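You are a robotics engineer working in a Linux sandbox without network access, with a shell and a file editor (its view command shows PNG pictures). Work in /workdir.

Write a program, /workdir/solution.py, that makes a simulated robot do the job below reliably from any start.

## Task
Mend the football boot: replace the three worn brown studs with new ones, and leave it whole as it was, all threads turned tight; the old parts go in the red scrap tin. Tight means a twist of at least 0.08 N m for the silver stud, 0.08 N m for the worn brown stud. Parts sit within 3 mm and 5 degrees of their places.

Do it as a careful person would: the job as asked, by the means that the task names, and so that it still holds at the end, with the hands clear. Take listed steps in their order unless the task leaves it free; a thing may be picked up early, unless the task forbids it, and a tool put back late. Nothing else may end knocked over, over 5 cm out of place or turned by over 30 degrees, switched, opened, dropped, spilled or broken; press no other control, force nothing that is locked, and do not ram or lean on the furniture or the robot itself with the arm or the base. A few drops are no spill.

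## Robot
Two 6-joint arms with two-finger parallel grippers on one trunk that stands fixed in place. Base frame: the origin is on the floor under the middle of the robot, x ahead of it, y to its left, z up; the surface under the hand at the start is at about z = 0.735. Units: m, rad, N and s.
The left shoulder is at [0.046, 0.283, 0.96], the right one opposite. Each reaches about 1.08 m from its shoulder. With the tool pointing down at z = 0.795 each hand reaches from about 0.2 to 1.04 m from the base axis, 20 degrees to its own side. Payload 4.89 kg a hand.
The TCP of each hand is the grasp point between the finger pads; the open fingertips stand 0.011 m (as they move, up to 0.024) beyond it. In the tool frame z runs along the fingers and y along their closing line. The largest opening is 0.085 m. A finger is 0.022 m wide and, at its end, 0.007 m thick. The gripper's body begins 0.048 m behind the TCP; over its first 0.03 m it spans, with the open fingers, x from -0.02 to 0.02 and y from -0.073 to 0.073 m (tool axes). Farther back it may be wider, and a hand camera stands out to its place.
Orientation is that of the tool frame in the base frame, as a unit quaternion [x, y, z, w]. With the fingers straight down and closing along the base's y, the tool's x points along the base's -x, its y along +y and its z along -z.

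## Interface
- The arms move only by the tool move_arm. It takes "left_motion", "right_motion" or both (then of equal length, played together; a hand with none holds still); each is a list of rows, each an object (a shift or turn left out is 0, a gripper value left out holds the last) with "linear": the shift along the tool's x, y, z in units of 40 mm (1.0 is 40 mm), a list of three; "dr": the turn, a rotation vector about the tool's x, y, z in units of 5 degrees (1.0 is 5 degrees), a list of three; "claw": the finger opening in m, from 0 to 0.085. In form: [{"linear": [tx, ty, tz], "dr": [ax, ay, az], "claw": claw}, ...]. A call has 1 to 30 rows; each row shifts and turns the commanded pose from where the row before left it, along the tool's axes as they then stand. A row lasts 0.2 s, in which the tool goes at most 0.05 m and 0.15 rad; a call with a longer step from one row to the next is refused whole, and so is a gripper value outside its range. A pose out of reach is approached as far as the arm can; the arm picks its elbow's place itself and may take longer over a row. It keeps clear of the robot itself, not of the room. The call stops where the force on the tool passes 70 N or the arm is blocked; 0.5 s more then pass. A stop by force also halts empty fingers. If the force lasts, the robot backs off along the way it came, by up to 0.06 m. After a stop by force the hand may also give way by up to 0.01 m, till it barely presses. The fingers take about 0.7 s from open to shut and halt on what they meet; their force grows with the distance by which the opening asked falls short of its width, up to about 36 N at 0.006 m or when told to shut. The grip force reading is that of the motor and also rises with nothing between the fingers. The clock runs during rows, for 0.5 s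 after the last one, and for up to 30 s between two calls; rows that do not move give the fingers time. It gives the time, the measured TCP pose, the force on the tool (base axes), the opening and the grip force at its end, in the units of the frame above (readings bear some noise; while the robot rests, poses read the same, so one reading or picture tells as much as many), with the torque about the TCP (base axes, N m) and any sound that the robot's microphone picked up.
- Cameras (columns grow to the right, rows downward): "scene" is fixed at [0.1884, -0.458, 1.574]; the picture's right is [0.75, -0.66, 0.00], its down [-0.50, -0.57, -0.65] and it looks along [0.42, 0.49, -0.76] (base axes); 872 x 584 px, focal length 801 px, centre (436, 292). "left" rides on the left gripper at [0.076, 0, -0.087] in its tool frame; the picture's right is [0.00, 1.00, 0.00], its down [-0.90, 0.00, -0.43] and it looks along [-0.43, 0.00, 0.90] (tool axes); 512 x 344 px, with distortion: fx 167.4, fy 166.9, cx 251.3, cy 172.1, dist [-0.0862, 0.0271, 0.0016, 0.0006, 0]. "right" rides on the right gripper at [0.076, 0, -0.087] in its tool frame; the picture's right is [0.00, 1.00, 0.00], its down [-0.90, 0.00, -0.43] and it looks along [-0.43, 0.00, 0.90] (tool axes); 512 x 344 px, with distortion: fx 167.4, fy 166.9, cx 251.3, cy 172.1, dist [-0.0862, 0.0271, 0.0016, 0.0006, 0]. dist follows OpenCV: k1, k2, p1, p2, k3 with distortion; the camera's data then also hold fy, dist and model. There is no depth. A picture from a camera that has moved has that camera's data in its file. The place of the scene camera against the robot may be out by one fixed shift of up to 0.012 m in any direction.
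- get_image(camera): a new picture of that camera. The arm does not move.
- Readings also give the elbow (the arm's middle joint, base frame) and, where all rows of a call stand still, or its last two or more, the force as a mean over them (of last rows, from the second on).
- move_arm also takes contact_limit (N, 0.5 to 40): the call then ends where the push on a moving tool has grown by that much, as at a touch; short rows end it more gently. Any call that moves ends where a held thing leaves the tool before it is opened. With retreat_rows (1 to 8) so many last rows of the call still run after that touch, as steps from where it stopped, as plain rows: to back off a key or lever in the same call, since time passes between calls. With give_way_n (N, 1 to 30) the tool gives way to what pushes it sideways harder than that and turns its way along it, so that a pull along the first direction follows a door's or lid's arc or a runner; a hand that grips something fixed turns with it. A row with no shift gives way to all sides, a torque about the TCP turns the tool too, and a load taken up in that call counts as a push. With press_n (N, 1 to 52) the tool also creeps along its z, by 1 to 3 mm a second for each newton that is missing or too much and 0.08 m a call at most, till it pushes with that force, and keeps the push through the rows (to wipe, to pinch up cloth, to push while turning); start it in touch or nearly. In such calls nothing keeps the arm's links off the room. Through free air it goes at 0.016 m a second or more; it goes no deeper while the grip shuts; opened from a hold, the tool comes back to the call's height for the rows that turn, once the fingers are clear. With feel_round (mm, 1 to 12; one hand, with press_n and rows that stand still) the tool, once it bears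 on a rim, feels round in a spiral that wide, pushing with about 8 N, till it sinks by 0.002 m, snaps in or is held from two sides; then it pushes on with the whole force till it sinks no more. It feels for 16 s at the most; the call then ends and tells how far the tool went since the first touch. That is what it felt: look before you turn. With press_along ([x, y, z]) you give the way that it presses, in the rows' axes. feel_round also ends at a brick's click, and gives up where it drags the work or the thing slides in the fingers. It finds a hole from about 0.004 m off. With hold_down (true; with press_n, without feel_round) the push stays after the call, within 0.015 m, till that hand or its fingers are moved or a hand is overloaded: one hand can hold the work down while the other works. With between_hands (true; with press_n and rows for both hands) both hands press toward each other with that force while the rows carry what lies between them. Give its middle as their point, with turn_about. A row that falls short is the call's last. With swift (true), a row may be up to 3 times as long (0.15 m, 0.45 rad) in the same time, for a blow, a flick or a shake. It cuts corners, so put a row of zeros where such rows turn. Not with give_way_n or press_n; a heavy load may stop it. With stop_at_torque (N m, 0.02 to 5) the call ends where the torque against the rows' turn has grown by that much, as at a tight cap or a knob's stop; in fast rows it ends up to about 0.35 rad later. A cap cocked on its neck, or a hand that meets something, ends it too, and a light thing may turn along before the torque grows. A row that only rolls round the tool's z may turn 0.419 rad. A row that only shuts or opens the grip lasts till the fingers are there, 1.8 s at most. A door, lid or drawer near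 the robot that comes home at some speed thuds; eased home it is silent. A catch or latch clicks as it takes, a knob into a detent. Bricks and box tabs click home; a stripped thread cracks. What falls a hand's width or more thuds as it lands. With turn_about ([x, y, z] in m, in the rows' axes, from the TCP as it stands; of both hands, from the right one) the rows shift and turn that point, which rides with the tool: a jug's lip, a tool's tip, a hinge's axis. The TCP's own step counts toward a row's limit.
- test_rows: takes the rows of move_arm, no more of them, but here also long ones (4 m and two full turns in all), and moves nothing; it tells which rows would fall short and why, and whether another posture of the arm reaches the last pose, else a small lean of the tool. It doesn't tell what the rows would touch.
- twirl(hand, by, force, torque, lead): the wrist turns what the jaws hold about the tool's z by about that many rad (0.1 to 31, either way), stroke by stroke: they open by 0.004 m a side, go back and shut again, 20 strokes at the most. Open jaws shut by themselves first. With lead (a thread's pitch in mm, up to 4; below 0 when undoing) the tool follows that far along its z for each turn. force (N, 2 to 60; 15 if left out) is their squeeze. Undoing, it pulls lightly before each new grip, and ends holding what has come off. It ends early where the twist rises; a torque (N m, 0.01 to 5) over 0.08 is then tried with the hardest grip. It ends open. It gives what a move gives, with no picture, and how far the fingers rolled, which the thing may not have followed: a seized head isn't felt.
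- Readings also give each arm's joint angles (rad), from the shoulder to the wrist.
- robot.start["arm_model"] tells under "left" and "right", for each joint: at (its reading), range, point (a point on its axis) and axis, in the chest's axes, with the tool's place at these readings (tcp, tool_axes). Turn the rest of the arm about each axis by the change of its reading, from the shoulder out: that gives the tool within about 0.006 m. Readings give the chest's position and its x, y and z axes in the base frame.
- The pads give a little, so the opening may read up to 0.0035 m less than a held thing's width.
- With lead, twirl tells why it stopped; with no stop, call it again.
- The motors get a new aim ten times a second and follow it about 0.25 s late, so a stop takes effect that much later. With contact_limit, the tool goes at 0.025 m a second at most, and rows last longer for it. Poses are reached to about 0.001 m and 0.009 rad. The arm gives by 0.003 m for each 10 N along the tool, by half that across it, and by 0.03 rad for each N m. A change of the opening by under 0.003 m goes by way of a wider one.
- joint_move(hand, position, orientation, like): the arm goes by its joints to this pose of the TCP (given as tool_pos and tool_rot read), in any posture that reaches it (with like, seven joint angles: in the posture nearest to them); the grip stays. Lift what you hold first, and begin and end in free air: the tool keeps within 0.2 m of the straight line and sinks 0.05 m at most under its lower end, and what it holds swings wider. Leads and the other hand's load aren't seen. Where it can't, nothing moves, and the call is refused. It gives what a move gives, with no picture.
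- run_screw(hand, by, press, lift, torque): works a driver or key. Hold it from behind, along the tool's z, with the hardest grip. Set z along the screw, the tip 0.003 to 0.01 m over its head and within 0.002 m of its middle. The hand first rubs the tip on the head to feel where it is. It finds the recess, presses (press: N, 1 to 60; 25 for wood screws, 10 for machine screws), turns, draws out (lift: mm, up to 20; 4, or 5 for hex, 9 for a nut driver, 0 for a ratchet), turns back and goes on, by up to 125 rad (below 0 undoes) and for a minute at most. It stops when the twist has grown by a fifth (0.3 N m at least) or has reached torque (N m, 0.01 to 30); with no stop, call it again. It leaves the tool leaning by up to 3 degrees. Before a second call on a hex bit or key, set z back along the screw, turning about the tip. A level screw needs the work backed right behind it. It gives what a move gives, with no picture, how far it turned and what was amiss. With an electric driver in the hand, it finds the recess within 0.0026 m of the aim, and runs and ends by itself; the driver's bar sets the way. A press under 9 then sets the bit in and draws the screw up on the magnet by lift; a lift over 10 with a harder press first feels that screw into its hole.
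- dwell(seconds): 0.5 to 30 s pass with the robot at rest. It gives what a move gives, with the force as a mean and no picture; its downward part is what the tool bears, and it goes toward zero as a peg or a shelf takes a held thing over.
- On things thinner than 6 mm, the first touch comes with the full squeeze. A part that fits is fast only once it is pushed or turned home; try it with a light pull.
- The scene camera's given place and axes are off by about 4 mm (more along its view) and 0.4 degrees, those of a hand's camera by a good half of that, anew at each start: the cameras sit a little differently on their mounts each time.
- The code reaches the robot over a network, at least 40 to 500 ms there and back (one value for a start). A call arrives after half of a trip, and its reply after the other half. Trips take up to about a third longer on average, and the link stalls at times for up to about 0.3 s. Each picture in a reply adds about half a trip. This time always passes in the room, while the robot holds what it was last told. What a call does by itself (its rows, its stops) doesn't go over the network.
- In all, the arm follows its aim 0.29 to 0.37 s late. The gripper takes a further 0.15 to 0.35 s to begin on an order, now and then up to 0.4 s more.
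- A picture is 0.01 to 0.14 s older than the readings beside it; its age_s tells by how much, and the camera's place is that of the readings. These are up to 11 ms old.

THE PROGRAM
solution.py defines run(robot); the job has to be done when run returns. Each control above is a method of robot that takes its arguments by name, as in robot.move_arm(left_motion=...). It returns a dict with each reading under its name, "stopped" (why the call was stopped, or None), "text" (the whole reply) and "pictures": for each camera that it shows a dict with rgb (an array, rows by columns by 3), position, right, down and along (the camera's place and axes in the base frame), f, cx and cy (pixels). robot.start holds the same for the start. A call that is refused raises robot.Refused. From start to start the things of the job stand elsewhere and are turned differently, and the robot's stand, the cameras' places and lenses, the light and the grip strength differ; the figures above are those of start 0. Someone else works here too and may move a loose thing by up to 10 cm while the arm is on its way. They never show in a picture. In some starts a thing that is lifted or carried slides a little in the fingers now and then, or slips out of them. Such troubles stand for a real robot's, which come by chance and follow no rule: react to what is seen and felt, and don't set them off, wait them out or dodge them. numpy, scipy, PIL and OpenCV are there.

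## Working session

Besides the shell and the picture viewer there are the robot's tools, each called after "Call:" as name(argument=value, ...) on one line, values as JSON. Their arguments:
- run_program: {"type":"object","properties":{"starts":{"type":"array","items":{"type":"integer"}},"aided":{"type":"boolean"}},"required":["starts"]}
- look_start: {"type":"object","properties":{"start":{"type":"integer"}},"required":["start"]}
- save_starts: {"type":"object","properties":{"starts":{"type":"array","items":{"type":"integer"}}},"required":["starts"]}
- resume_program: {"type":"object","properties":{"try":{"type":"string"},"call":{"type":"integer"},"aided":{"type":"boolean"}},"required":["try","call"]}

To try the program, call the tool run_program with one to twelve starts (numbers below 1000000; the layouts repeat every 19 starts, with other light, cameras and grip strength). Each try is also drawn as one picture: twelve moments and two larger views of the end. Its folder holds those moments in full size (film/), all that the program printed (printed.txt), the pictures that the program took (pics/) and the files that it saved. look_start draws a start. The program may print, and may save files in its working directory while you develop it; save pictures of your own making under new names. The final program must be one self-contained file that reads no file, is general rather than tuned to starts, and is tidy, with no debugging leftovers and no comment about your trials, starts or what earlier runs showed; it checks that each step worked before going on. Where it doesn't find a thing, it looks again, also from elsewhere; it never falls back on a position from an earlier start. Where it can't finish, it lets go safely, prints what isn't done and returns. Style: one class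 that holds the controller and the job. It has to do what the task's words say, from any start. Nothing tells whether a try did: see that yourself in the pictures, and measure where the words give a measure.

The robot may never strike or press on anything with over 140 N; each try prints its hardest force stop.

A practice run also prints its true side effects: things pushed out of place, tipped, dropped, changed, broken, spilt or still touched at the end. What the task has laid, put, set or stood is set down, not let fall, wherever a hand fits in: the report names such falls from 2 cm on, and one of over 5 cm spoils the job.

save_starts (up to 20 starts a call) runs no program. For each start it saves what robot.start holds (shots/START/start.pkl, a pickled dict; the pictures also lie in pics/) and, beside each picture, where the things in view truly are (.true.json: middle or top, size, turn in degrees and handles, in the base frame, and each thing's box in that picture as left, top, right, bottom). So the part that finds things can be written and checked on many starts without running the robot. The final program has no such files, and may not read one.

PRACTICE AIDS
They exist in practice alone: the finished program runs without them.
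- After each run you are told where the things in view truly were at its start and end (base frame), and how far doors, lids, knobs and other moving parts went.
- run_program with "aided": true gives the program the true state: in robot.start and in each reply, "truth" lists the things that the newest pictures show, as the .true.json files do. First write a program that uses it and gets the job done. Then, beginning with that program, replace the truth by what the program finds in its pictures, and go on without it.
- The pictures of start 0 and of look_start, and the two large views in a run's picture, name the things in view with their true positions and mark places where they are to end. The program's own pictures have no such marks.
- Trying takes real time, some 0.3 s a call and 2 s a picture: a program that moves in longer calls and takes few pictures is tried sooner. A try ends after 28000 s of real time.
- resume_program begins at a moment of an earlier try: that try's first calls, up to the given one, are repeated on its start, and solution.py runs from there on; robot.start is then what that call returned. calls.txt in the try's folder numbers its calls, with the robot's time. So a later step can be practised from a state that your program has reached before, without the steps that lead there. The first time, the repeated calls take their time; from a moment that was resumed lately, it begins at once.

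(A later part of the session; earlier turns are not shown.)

Call:
run_program(starts=[8,39], aided=true)

```text
start 8: the program ran to its end; ended at 1172 s after 572 calls; force stops 0; side effects: none; picture: runs/016_start8/film.png
truly, at the start (base frame, m): silver stud middle [0.664, 0.017, 0.746], turned 36.0 degrees; silver stud middle [0.599, 0.048, 0.853], turned -90.0 degrees; silver stud middle [0.549, -0.074, 0.853], turned -90.0 degrees; silver stud middle [0.557, 0.214, 0.746], turned -126.0 degrees; silver stud middle [0.499, -0.035, 0.746], turned 162.0 degrees; silver stud middle [0.606, -0.13, 0.853], turned -90.0 degrees; worn brown stud middle [0.557, 0.048, 0.849], turned -90.0 degrees; worn brown stud middle [0.607, -0.074, 0.849], turned -90.0 degrees; worn brown stud middle [0.556, -0.13, 0.849], turned -90.0 degrees; scrap tin top [0.578, -0.263, 0.739], turned -90.0 degrees; stud holder middle [0.578, 0.142, 0.745], turned -90.0 degrees; red scrap tin middle [0.578, -0.263, 0.749], turned -90.0 degrees; red lace middle [0.569, 0.312, 0.745]; red lace tip middle [0.565, 0.322, 0.738], turned -91.0 degrees; leaflet middle [0.861, -0.205, 0.868], turned -96.0 degrees
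truly, at the end (base frame, m): silver stud middle [0.607, -0.074, 0.853], turned 169.0 degrees; silver stud middle [0.599, 0.048, 0.853], turned -90.0 degrees; silver stud middle [0.549, -0.074, 0.853], turned -90.0 degrees; silver stud middle [0.556, -0.13, 0.853], turned 107.0 degrees; silver stud middle [0.557, 0.048, 0.853], turned -177.0 degrees; silver stud middle [0.606, -0.13, 0.853], turned -90.0 degrees; worn brown stud middle [0.584, -0.259, 0.747], turned 60.0 degrees; worn brown stud middle [0.547, -0.264, 0.747], turned 0.0 degrees; worn brown stud middle [0.607, -0.26, 0.747], turned 0.0 degrees; scrap tin top [0.578, -0.263, 0.739], turned -90.0 degrees; stud holder middle [0.578, 0.142, 0.745], turned -90.0 degrees; red scrap tin middle [0.578, -0.263, 0.749], turned -90.0 degrees; leaflet middle [0.861, -0.205, 0.868], turned -96.0 degrees; red lace middle [0.569, 0.312, 0.745]
[('silver', True), ('silver', True), ('silver', True), ('silver', True), ('silver', True), ('silver', True)]

start 39: the program ran to its end; ended at 1269 s after 672 calls; force stops 0; side effects: none; picture: runs/016_start39/film.png
truly, at the start (base frame, m): silver stud middle [0.489, 0.016, 0.746], turned -49.0 degrees; silver stud middle [0.649, -0.002, 0.853], turned -90.0 degrees; silver stud middle [0.599, -0.124, 0.853], turned -90.0 degrees; silver stud middle [0.656, 0.046, 0.746], turned -144.0 degrees; silver stud middle [0.55, 0.139, 0.746], turned -13.0 degrees; silver stud middle [0.656, -0.18, 0.853], turned -90.0 degrees; worn brown stud middle [0.607, -0.002, 0.849], turned -90.0 degrees; worn brown stud middle [0.657, -0.124, 0.849], turned -90.0 degrees; worn brown stud middle [0.606, -0.18, 0.849], turned -90.0 degrees; scrap tin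 top [0.526, -0.136, 0.739], turned -37.0 degrees; red lace middle [0.62, 0.263, 0.745]; red lace tip middle [0.615, 0.272, 0.738], turned -91.0 degrees; stud holder middle [0.628, 0.092, 0.745], turned -90.0 degrees; red scrap tin middle [0.526, -0.136, 0.749], turned -37.0 degrees
truly, at the end (base frame, m): silver stud middle [0.657, -0.124, 0.853], turned 165.0 degrees; silver stud middle [0.649, -0.002, 0.853], turned -90.0 degrees; silver stud middle [0.599, -0.124, 0.853], turned -90.0 degrees; silver stud middle [0.607, -0.002, 0.853], turned 116.0 degrees; silver stud middle [0.606, -0.18, 0.853], turned -139.0 degrees; silver stud middle [0.656, -0.18, 0.853], turned -90.0 degrees; worn brown stud middle [0.522, -0.142, 0.747], turned -75.0 degrees; worn brown stud middle [0.508, -0.159, 0.747], turned 59.0 degrees; worn brown stud middle [0.53, -0.102, 0.747], turned 161.0 degrees; scrap tin top [0.526, -0.136, 0.739], turned -37.0 degrees; red scrap tin middle [0.526, -0.136, 0.749], turned -37.0 degrees; stud holder middle [0.628, 0.092, 0.745], turned -90.0 degrees; leaflet middle [0.914, -0.149, 0.868], turned -88.0 degrees; red lace middle [0.62, 0.263, 0.745]
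[('silver', True), ('silver', True), ('silver', True), ('silver', True), ('silver', True), ('silver', True)]
```

View /workdir/runs/016_start39/film.png

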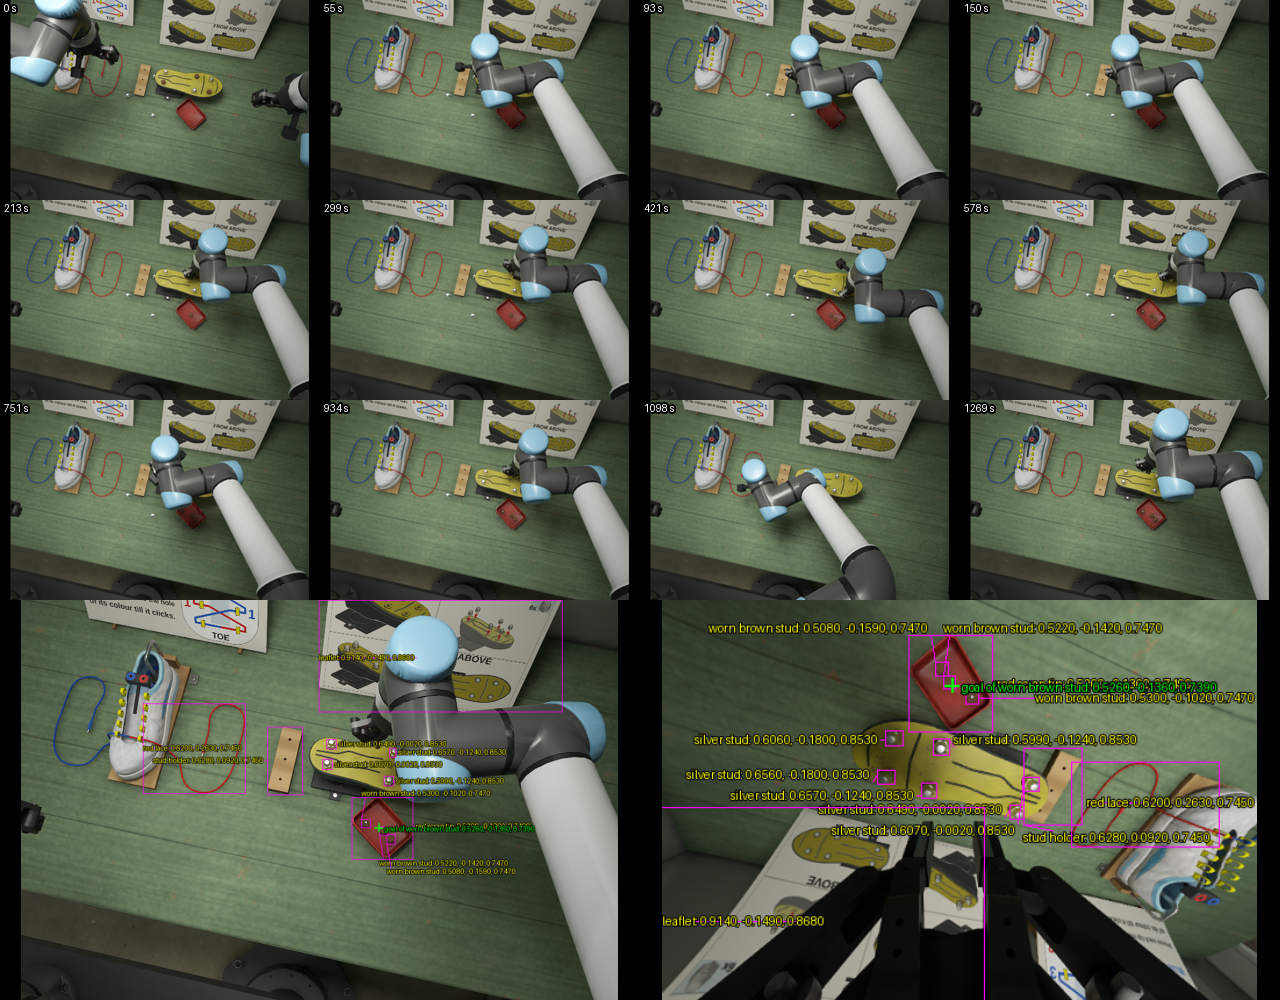

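```bash
cd /workdir; L=runs/016_start39/log.txt; wc -l $L; grep -n "MEASURE\|GRASP\|STOCK" $L runs/016_start8/log.txt | cut -d: -f3- | cut -c1-200; n=$(grep -n MEASURE $L | sed -n 2p | cut -d: -f1); sed -n "$n,+48p" $L | cut -c1-215
```

```text
647 runs/016_start39/log.txt
   STOCK tin (array([ 0.5255, -0.1355,  0.7351]), 148, np.float64(0.65)) [('s', [0.655, 0.047], 0.42), ('s', [0.488, 0.018], 0.38), ('s', [0.55, 0.14], 0.37), ('s', [0.806, 0.053], 0.22), ('s', [0.868
   MEASURE silver [12, 13, 14] [0.6557 0.0471 0.7443] t0 y7 m0.83 [([0.656, 0.046, 0.746], -144.0, 0)]
   GRASP to t0 ('after -10', array([-3.5, -0. , 19.5]), 'room 5.7')
   MEASURE silver [15, 16, 17] [0.3776 0.0285 0.7443] t0 y0 m0.86 [([0.378, 0.027, 0.746], -149.0, 0)]
   GRASP to t0 ('after 0', array([ 0. ,  0. , 19.5]), 'room 40.0')
   MEASURE silver [18, 19, 20] [0.4886 0.0168 0.7443] t0 y45 m0.83 [([0.489, 0.016, 0.746], -49.0, 0)]
   GRASP to t0 ('after 0', array([ 0. ,  0. , 19.5]), 'room 40.0')
   MEASURE silver [21, 22, 23] [0.5495 0.1401 0.7443] t0 y14 m0.88 [([0.55, 0.139, 0.746], -13.0, 0)]
   GRASP to t0 ('after 0', array([ 0. ,  0. , 19.5]), 'room 17.2')
   STOCK tin (array([ 0.5779, -0.2641,  0.7351]), 268, np.float64(0.75)) [('s', [0.498, -0.035], 0.44), ('s', [0.663, 0.019], 0.36), ('s', [0.556, 0.214], 0.34), ('s', [0.78, 0.012], 0.19), ('s', [0.8
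   MEASURE silver [12, 13, 14] [ 0.4978 -0.0346  0.7443] t0 y7 m0.84 [([0.499, -0.035, 0.746], 162.0, 0)]
   GRASP to t0 ('after 0', array([ 0. ,  0. , 19.5]), 'room 6.4')
   MEASURE silver [15, 16, 17] [0.6634 0.017  0.7443] t0 y0 m0.86 [([0.664, 0.017, 0.746], 36.0, 0)]
   GRASP to t0 ('after 0', array([ 3.5,  0. , 19.5]), 'room 6.4')
   MEASURE silver [18, 19, 20] [0.5563 0.2138 0.7443] t0 y29 m0.84 [([0.557, 0.214, 0.746], -126.0, 0)]
   GRASP to t0 ('after 0', array([ 0. ,  0. , 19.5]), 'room 25.7')
   MEASURE silver [15, 16, 17] [0.3776 0.0285 0.7443] t0 y0 m0.86 [([0.378, 0.027, 0.746], -149.0, 0)]
   GRASP to t0 ('after 0', array([ 0. ,  0. , 19.5]), 'room 40.0')
696 travel<approach<pick 3 [ 0.2987 -0.0037  0.9163] e [-0.3 -3.8  1.2] lean 0.1 q 2.60 gap 0.0001 F [-1.0, 0.1, -0.8] Mz 0.0   
697 travel<approach<pick 2 [0.3773 0.0254 0.9172] e [-0.3 -3.1  2.1] lean 0.5 q 2.27 gap 0.0269 F [0.5, 0.1, 0.0] Mz -0.01   
703 travel<approach<pick 9 [0.3774 0.0267 0.7812] e [-0.2 -1.8 -2.6] lean 0.3 q 2.28 gap 0.0269 F [-0.4, -0.2, -0.2] Mz -0.01 [6]  Ts[0.378, 0.027, 0.746] y-149 t0 f0.735
704 trim<lower<approach<pick 1 [0.3769 0.0288 0.781 ] e [-0.9 -1.5 -2.8] lean 0.3 q 2.28 gap 0.0269 F [0.0, -0.1, -0.7] Mz -0.02   Ts[0.378, 0.027, 0.746] y-149 t0 f0.735
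705 trim<lower<approach<pick 1 [0.3773 0.0275 0.7821] e [-1.1 -2.5 -1.8] lean 0.3 q 2.28 gap 0.0269 F [0.7, 0.9, 0.0] Mz -0.01   Ts[0.378, 0.027, 0.746] y-149 t0 f0.735
706 trim<lower<approach<pick 1 [0.3776 0.0294 0.7813] e [-1.  -1.3 -2. ] lean 0.3 q 2.28 gap 0.0269 F [-0.4, -0.8, -1.0] Mz 0.03   Ts[0.378, 0.027, 0.746] y-149 t0 f0.735
708 lower<approach<pick 3 [0.3771 0.0291 0.7752] e [-1.5 -1.6 -0.6] lean 0.3 q 2.28 gap 0.0269 F [-0.3, 0.3, 0.4] Mz -0.01 [2.5]  Ts[0.378, 0.027, 0.746] y-149 t0 f0.735
709 trim<lower<approach<pick 1 [0.3773 0.0281 0.7743] e [-1.8 -2.  -1.5] lean 0.3 q 2.28 gap 0.0269 F [0.3, -0.1, -0.7] Mz 0.0   Ts[0.378, 0.027, 0.746] y-149 t0 f0.735
710 trim<lower<approach<pick 1 [0.3782 0.0295 0.7756] e [-1.1 -0.9 -0.8] lean 0.3 q 2.28 gap 0.0269 F [-0.2, -0.6, 0.1] Mz 0.02   Ts[0.378, 0.027, 0.746] y-149 t0 f0.735
711 trim<lower<approach<pick 1 [0.3774 0.0282 0.7755] e [-1.5 -1.4 -0.7] lean 0.3 q 2.28 gap 0.0269 F [0.3, -0.6, 0.2] Mz -0.01   Ts[0.378, 0.027, 0.746] y-149 t0 f0.735
712 lower<approach<pick 4 [0.3768 0.0281 0.7638] e [-2.1 -1.5 -0.7] lean 0.3 q 2.28 gap 0.0269 F [0.1, -0.6, 0.6] Mz 0.03 [2.5]  Ts[0.378, 0.027, 0.746] y-149 t0 f0.735
713 trim<pick 1 [0.378  0.0282 0.7641] e [-1.7 -1.8 -0.4] lean 0.3 q 2.28 gap 0.0269 F [-0.5, -0.3, 1.2] Mz -0.01 [2.5]  Ts[0.378, 0.027, 0.746] y-149 t0 f0.735
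715 grip<pick 1 [0.3779 0.0279 0.7649] e [-1.8 -2.1  0.4] lean 0.3 q 2.28 gap 0.0159 F [-0.9, 0.0, -1.1] Mz 0.03   Ts[0.378, 0.028, 0.746] y-150 t1 f0.735
716 pick 4 [0.379  0.0274 0.7889] e [-0.7 -2.6 -0.6] lean 0.3 q 2.28 gap 0.0159 F [-0.1, -0.4, 0.0] Mz 0.0   Ts[0.379, 0.027, 0.77] y-150 t1 f0.759
725 travel<approach<start_thread 34 [ 0.6067 -0.0021  0.9051] e [-0.  -0.2  0.7] lean 0.1 q -2.62 gap 0.0159 F [-0.3, 0.6, 0.6] Mz -0.01   Ts[0.606, -0.002, 0.887] y116 t1 f0.875
726 lower<approach<start_thread 4 [ 0.6067 -0.0023  0.8933] e [-0.  -0.4 -0.4] lean 0.1 q -2.62 gap 0.0159 F [0.7, 0.1, -0.4] Mz 0.03 [2.5]  Ts[0.606, -0.002, 0.875] y116 t1 f0.863
728 lower<approach<start_thread 3 [ 0.6056 -0.0033  0.8844] e [-1.1 -1.4 -0.4] lean 0.1 q -2.62 gap 0.0159 F [0.4, 0.4, -0.6] Mz -0.02 [2.5]  Ts[0.605, -0.003, 0.866] y116 t1 f0.854
729 trim<start_thread 1 [ 0.6067 -0.0033  0.8844] e [-1.2 -2.7 -0.4] lean 0.1 q -2.62 gap 0.0159 F [-0.3, 0.3, -1.1] Mz 0.03   Ts[0.606, -0.003, 0.866] y116 t1 f0.854
730 trim<start_thread 1 [ 0.6067 -0.0002  0.8852] e [-1.2 -0.6  0.4] lean 0.1 q -2.62 gap 0.0159 F [0.5, 0.4, -0.3] Mz 0.01   Ts[0.606, 0.0, 0.866] y116 t1 f0.855
731 trim<start_thread 1 [ 0.6072 -0.0022  0.8847] e [-0.7 -1.4  0.5] lean 0.1 q -2.62 gap 0.0159 F [0.1, 0.6, 0.3] Mz 0.01   Ts[0.607, -0.002, 0.866] y116 t1 f0.855
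733 lower<start_thread 5 [ 0.6069 -0.0018  0.8766] e [-1.  -1.   5.7] lean 0.1 q -2.62 gap 0.0159 F [0.3, -0.8, -0.9] Mz 0.02 [2.5] row 5: the force on the tool changed by as much as Ts[0.607, -0.002, 0.858] y116 t0
737 start_thread 3 [ 0.6069 -0.0017  0.8765] e [-1.  -0.9 -0.1] lean 0.0 q -2.62 gap 0.0159 F [-1.1, -1.2, 1.0] Mz -0.01 [6, 4] row 3: it sank and bears again, or is held from tw Ts[0.607, -0.002, 0.858] y116 t0 f0.
742 start_thread 20 [ 0.6071 -0.0016  0.8759] e [-0.3  0.5 -0.6] lean 0.4 q 0.00 gap 0.0159 F [-0.8, 0.3, 2.6] Mz 0.05 [4]  Ts[0.607, -0.002, 0.857] y-34 t0 f0.846
744 threaded<start_thread 3 [ 0.6071 -0.0016  0.876 ] e [ 0.   0.  -4.9] lean 0.4 q 0.00 gap 0.0159 F [0.4, 0.3, -10.4] Mz -0.01   Ts[0.607, -0.002, 0.857] y-34 t0 f0.846
   feel mean force -11.54
746 threaded<start_thread 1 [ 0.6071 -0.0016  0.876 ] e [0.  0.  0.1] lean 0.2 q 0.00 gap 0.0159 F [-2.5, -1.5, -0.9] Mz -0.02   Ts[0.607, -0.002, 0.857] y-34 t0 f0.846
747 grip<start_thread 1 [ 0.608  -0.0013  0.8747] e [ 0.9  0.3 -1.2] lean 0.2 q 0.00 gap 0.0269 F [0.0, -0.9, 0.0] Mz -0.03   Ts[0.607, -0.002, 0.857] y-34 t0 f0.846
749 roll<take_hold<tighten 6 [ 0.6064 -0.0016  0.8748] e [-0.7  0.  -1.1] lean 0.3 q -2.10 gap 0.0269 F [-0.2, 0.3, -0.1] Mz 0.01   Ts[0.607, -0.002, 0.857] y-34 t0 f0.846
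750 take_hold<tighten 1 [ 0.6063 -0.0015  0.8749] e [-0.8  0.1 -1. ] lean 0.2 q -2.10 gap 0.0269 F [-0.3, -0.2, -0.7] Mz 0.05   Ts[0.607, -0.002, 0.857] y-34 t0 f0.846
752 trim<take_hold<tighten 1 [ 0.6078 -0.0023  0.8772] e [-0.  -0.5 -1. ] lean 0.2 q -2.10 gap 0.0269 F [0.2, 0.6, 0.0] Mz -0.01   Ts[0.607, -0.002, 0.857] y-34 t0 f0.846
752 trim<take_hold<tighten 1 [ 0.6076 -0.0011  0.8769] e [ 0.3  0.3 -1.3] lean 0.2 q -2.10 gap 0.0269 F [-0.1, 0.2, -0.4] Mz -0.02   Ts[0.607, -0.002, 0.857] y-34 t0 f0.846
754 trim<take_hold<tighten 1 [ 0.6067 -0.0021  0.8771] e [-0.1 -0.2 -1.4] lean 0.2 q -2.10 gap 0.0269 F [0.2, 0.5, 0.2] Mz 0.0   Ts[0.607, -0.002, 0.857] y-34 t0 f0.846
756 grip<take_hold<tighten 1 [ 0.6071 -0.0018  0.8773] e [ 0.3  0.1 -1.2] lean 0.4 q -2.10 gap 0.0157 F [1.0, 2.2, 0.7] Mz -0.02   Ts[0.607, -0.002, 0.857] y-34 t0 f0.846
760 roll<turn<tighten 17 [ 0.607  -0.0018  0.8767] e [ 0.2  0.1 -1.1] lean 0.4 q 2.77 gap 0.0157 F [3.3, 0.9, 0.3] Mz 0.06 [0.15]  Ts[0.607, -0.002, 0.857] y47 t0 f0.845
761 grip<tighten 1 [ 0.6063 -0.002   0.8766] e [-0.5 -0.1 -1.2] lean 0.4 q 2.77 gap 0.0269 F [0.3, -0.7, 0.0] Mz 0.03   Ts[0.607, -0.002, 0.857] y47 t0 f0.845
765 roll<take_hold<tighten 13 [ 0.6064 -0.0018  0.8778] e [-0.4  0.1 -0. ] lean 0.2 q -2.46 gap 0.0269 F [-0.7, 0.5, 0.3] Mz -0.01   Ts[0.607, -0.002, 0.857] y47 t0 f0.845
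766 take_hold<tighten 1 [ 0.6067 -0.0025  0.8778] e [-0.1 -0.6 -0. ] lean 0.3 q -2.46 gap 0.0269 F [-0.4, -0.3, 0.3] Mz 0.01   Ts[0.607, -0.002, 0.857] y47 t0 f0.845
767 trim<take_hold<tighten 1 [ 0.6065 -0.0015  0.8769] e [-0.6 -0.4  0.3] lean 0.3 q -2.46 gap 0.0269 F [0.3, -0.2, 0.5] Mz 0.0   Ts[0.607, -0.002, 0.857] y47 t0 f0.845
768 grip<take_hold<tighten 1 [ 0.6065 -0.0016  0.877 ] e [-0.6 -0.5  0.4] lean 0.3 q -2.46 gap 0.0159 F [-0.9, 0.0, 0.3] Mz 0.03   Ts[0.607, -0.002, 0.857] y47 t0 f0.845
773 roll<turn<tighten 18 [ 0.6067 -0.0021  0.8761] e [-0.4 -1.   0.1] lean 0.1 q 2.77 gap 0.0159 F [3.2, -1.7, 2.7] Mz 0.02 [0.15]  Ts[0.607, -0.002, 0.856] y107 t0 f0.845
774 grip<tighten 1 [ 0.6059 -0.0008  0.8748] e [-1.2  0.3 -1.2] lean 0.3 q 2.77 gap 0.0267 F [-0.5, 0.2, -0.3] Mz 0.01   Ts[0.607, -0.002, 0.856] y107 t0 f0.845
778 roll<take_hold<tighten 13 [ 0.6079 -0.0006  0.8764] e [0.8 0.5 0.4] lean 0.3 q -2.46 gap 0.0267 F [1.0, -0.5, -0.3] Mz 0.01   Ts[0.607, -0.002, 0.856] y107 t0 f0.845
779 take_hold<tighten 1 [ 0.6078 -0.0006  0.8766] e [0.7 0.5 0.6] lean 0.3 q -2.46 gap 0.0267 F [0.1, -0.4, 0.1] Mz 0.01   Ts[0.607, -0.002, 0.856] y107 t0 f0.845
780 trim<take_hold<tighten 1 [ 0.6068 -0.0021  0.8766] e [0.4 0.1 1.3] lean 0.3 q -2.46 gap 0.0267 F [0.7, -0.7, -0.3] Mz 0.01   Ts[0.607, -0.002, 0.856] y107 t0 f0.845
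781 trim<take_hold<tighten 1 [ 0.6068 -0.0021  0.8747] e [ 0.2 -0.2 -0.1] lean 0.3 q -2.46 gap 0.0267 F [0.0, -0.3, -0.4] Mz 0.0   Ts[0.607, -0.002, 0.856] y107 t0 f0.845
782 trim<take_hold<tighten 1 [ 0.6067 -0.0021  0.8757] e [-0.1 -0.4 -0. ] lean 0.3 q -2.46 gap 0.0267 F [-0.1, 0.3, -1.1] Mz 0.0   Ts[0.607, -0.002, 0.856] y107 t0 f0.845
783 grip<take_hold<tighten 1 [ 0.6068 -0.0018  0.8757] e [ 0.  -0.1 -0. ] lean 0.3 q -2.46 gap 0.0162 F [0.6, 0.2, -0.7] Mz -0.03   Ts[0.607, -0.002, 0.856] y107 t0 f0.845
```

```bash
cd /workdir; L=runs/016_start39/log.txt; grep -n "feel\|torque grew" $L | cut -c1-190 | head -50; grep -n "discard" $L | head -16 | cut -c1-200
```

```text
64:   feel mean force -10.2
73:   feel mean force -14.74
84:   feel mean force -0.13
142:   feel mean force -13.95
151:   feel mean force -14.1
159:   feel mean force 0.06
226:   feel mean force -10.68
236:   feel mean force -12.05
245:   feel mean force -0.02
273:521 roll<turn<tighten 36 [ 0.6493 -0.0014  0.8727] e [-1.1  0.2  1.4] lean 0.3 q -0.08 gap 0.0159 F [0.9, -0.6, 0.8] Mz -0.07 [0.15] row 2: the torque grew by the amount asked; the co Ts
274:   feel moment 0.023
276:   feel moment 0.183
292:550 roll<turn<tighten 38 [ 0.5991 -0.1237  0.8725] e [ 0.  -0.5  0.5] lean 0.2 q -0.23 gap 0.016 F [0.5, 0.0, 0.1] Mz -0.1 [0.15] row 2: the torque grew by the amount asked; the co Ts[0.
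293:   feel moment 0.063
295:   feel moment 0.137
297:   feel moment 0.32
313:584 roll<turn<tighten 39 [ 0.6566 -0.1795  0.8725] e [ 1.3 -0.4  1.3] lean 0.2 q -0.33 gap 0.0161 F [-0.2, -1.5, 0.0] Mz -0.01 [0.15] row 2: the torque grew by the amount asked; the co T
314:   feel moment 0.077
316:   feel moment 0.13
318:   feel moment 0.373
397:   feel mean force -11.54
447:853 roll<turn<tighten 66 [ 0.6073 -0.0022  0.8726] e [ 0.5 -0.2  2.8] lean 0.2 q 1.59 gap 0.0163 F [-0.1, -0.5, 0.0] Mz 0.01 [0.15] row 22: the torque grew by the amount asked; the c Ts[
448:   feel moment 0.127
450:   feel moment 0.25
489:   feel mean force -9.6
542:1049 roll<turn<tighten 66 [ 0.6572 -0.1242  0.8736] e [ 2.5 -0.5  4.2] lean 0.2 q 1.59 gap 0.016 F [1.4, 0.8, 0.1] Mz -0.06 [0.15] row 22: the torque grew by the amount asked; the c Ts[0
543:   feel moment 0.117
545:   feel moment 0.27
588:   feel mean force -8.8
639:1248 roll<turn<tighten 66 [ 0.606  -0.1798  0.8733] e [0.5 0.6 2.6] lean 0.3 q 1.60 gap 0.016 F [0.4, -0.1, -0.5] Mz -0.02 [0.15] row 22: the torque grew by the amount asked; the c Ts[0.
640:   feel moment 0.127
642:   feel moment 0.133
644:   feel moment 0.263
86:171 travel<views_from<discard 6 [ 0.4245 -0.1365  0.9077] e [-1.  -1.   4.6] lean 0.2 q -2.77 gap 0.0157 F [0.6, 0.7, -0.8] Mz -0.02   Tw[0.425, -0.136, 0.883] y120 t0 f0.875
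88:173 travel<views_from<discard 4 [ 0.5112 -0.2045  0.9149] e [-1.6  0.1  4.9] lean 20.3 q -2.79 gap 0.0157 F [0.2, -0.2, -0.2] Mz 0.02   Tw[0.503, -0.202, 0.891] y103 t21 f0.88
90:178 travel<approach<set_down<discard 1 [ 0.511  -0.205   0.9204] e [-1.8 -0.4  5.3] lean 20.1 q -2.79 gap 0.0157 F [1.0, -0.3, 0.4] Mz 0.02   Tw[0.503, -0.203, 0.897] y103 t20 f0.885
91:184 travel<approach<set_down<discard 23 [ 0.5203 -0.1388  0.9193] e [-1.5  0.2  4.2] lean 0.2 q 0.56 gap 0.0157 F [0.6, 0.6, 0.2] Mz 0.03   Tw[0.52, -0.139, 0.894] y-75 t0 f0.886
92:190 travel<approach<set_down<discard 10 [ 0.52   -0.1388  0.7836] e [-1.8  0.2  5.7] lean 0.2 q 0.56 gap 0.0157 F [-0.1, 0.2, -0.1] Mz 0.0 [6]  Tw[0.52, -0.139, 0.758] y-75 t0 f0.75
96:195 lower<approach<set_down<discard 6 [ 0.5229 -0.1389  0.7719] e [-0.2  0.2 10.4] lean 0.2 q 0.56 gap 0.0157 F [-0.7, 0.3, -0.7] Mz 0.01 [2.5] row 6: the force on the tool changed by as much as Tw
97:197 grip<release<discard 1 [ 0.5217 -0.1391  0.7721] e [-1.4 -0.   0.2] lean 0.2 q 0.56 gap 0.0267 F [0.7, 0.2, 0.1] Mz -0.01   Tw[0.522, -0.139, 0.747] y-75 t0 f0.739
98:199 release<discard 6 [ 0.5236 -0.1399  0.7978] e [ 0.5 -0.8  0.9] lean 0.2 q 0.56 gap 0.0267 F [0.5, -0.5, -0.4] Mz 0.03   
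161:320 travel<views_from<discard 6 [ 0.4217 -0.1328  0.9097] e [-3.4  1.1  6.6] lean 0.2 q -2.76 gap 0.0159 F [-0.4, 1.0, 1.1] Mz 0.01   Tw[0.422, -0.133, 0.886] y179 t0 f0.878
163:322 travel<views_from<discard 4 [ 0.5088 -0.205   0.9149] e [-3.6 -2.   4.9] lean 20.0 q -2.78 gap 0.0159 F [0.3, 1.2, 0.3] Mz -0.03   Tw[0.501, -0.203, 0.893] y164 t20 f0.882
165:328 travel<approach<set_down<discard 1 [ 0.5098 -0.2041  0.9189] e [-2.6 -1.1  3.8] lean 20.0 q -2.78 gap 0.0159 F [0.0, -1.5, 0.9] Mz -0.01   Tw[0.502, -0.202, 0.897] y164 t20 f0.886
166:332 travel<approach<set_down<discard 14 [ 0.5063 -0.1585  0.9211] e [-0.9  0.4  6. ] lean 0.2 q -0.78 gap 0.0159 F [0.1, -0.3, -0.2] Mz -0.01   Tw[0.506, -0.159, 0.897] y60 t0 f0.889
167:337 travel<approach<set_down<discard 8 [ 0.5068 -0.1591  0.802 ] e [-0.4 -0.2  4.1] lean 0.1 q -0.78 gap 0.0159 F [-0.4, -0.6, -0.5] Mz -0.01 [6]  Tw[0.507, -0.159, 0.778] y60 t0 f0.77
168:339 lower<approach<set_down<discard 6 [ 0.5063 -0.1582  0.786 ] e [-0.9  0.7  5.5] lean 0.1 q -0.77 gap 0.0159 F [-0.2, -0.1, -0.2] Mz 0.01 [2.5]  Tw[0.506, -0.158, 0.762] y59 t0 f0.755
170:342 lower<approach<set_down<discard 5 [ 0.5087 -0.1597  0.7714] e [ 0.5 -0.1  5.7] lean 0.2 q -0.77 gap 0.0159 F [0.7, 0.4, -0.7] Mz 0.01 [2.5]  Tw[0.509, -0.16, 0.748] y59 t0 f0.74
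174:347 lower<approach<set_down<discard 5 [ 0.5066 -0.1592  0.7706] e [-1.2 -0.2 18.6] lean 0.2 q -0.77 gap 0.0159 F [0.2, 0.2, 1.0] Mz 0.03 [2.5] row 3: the force on the tool changed by as much as Tw
```

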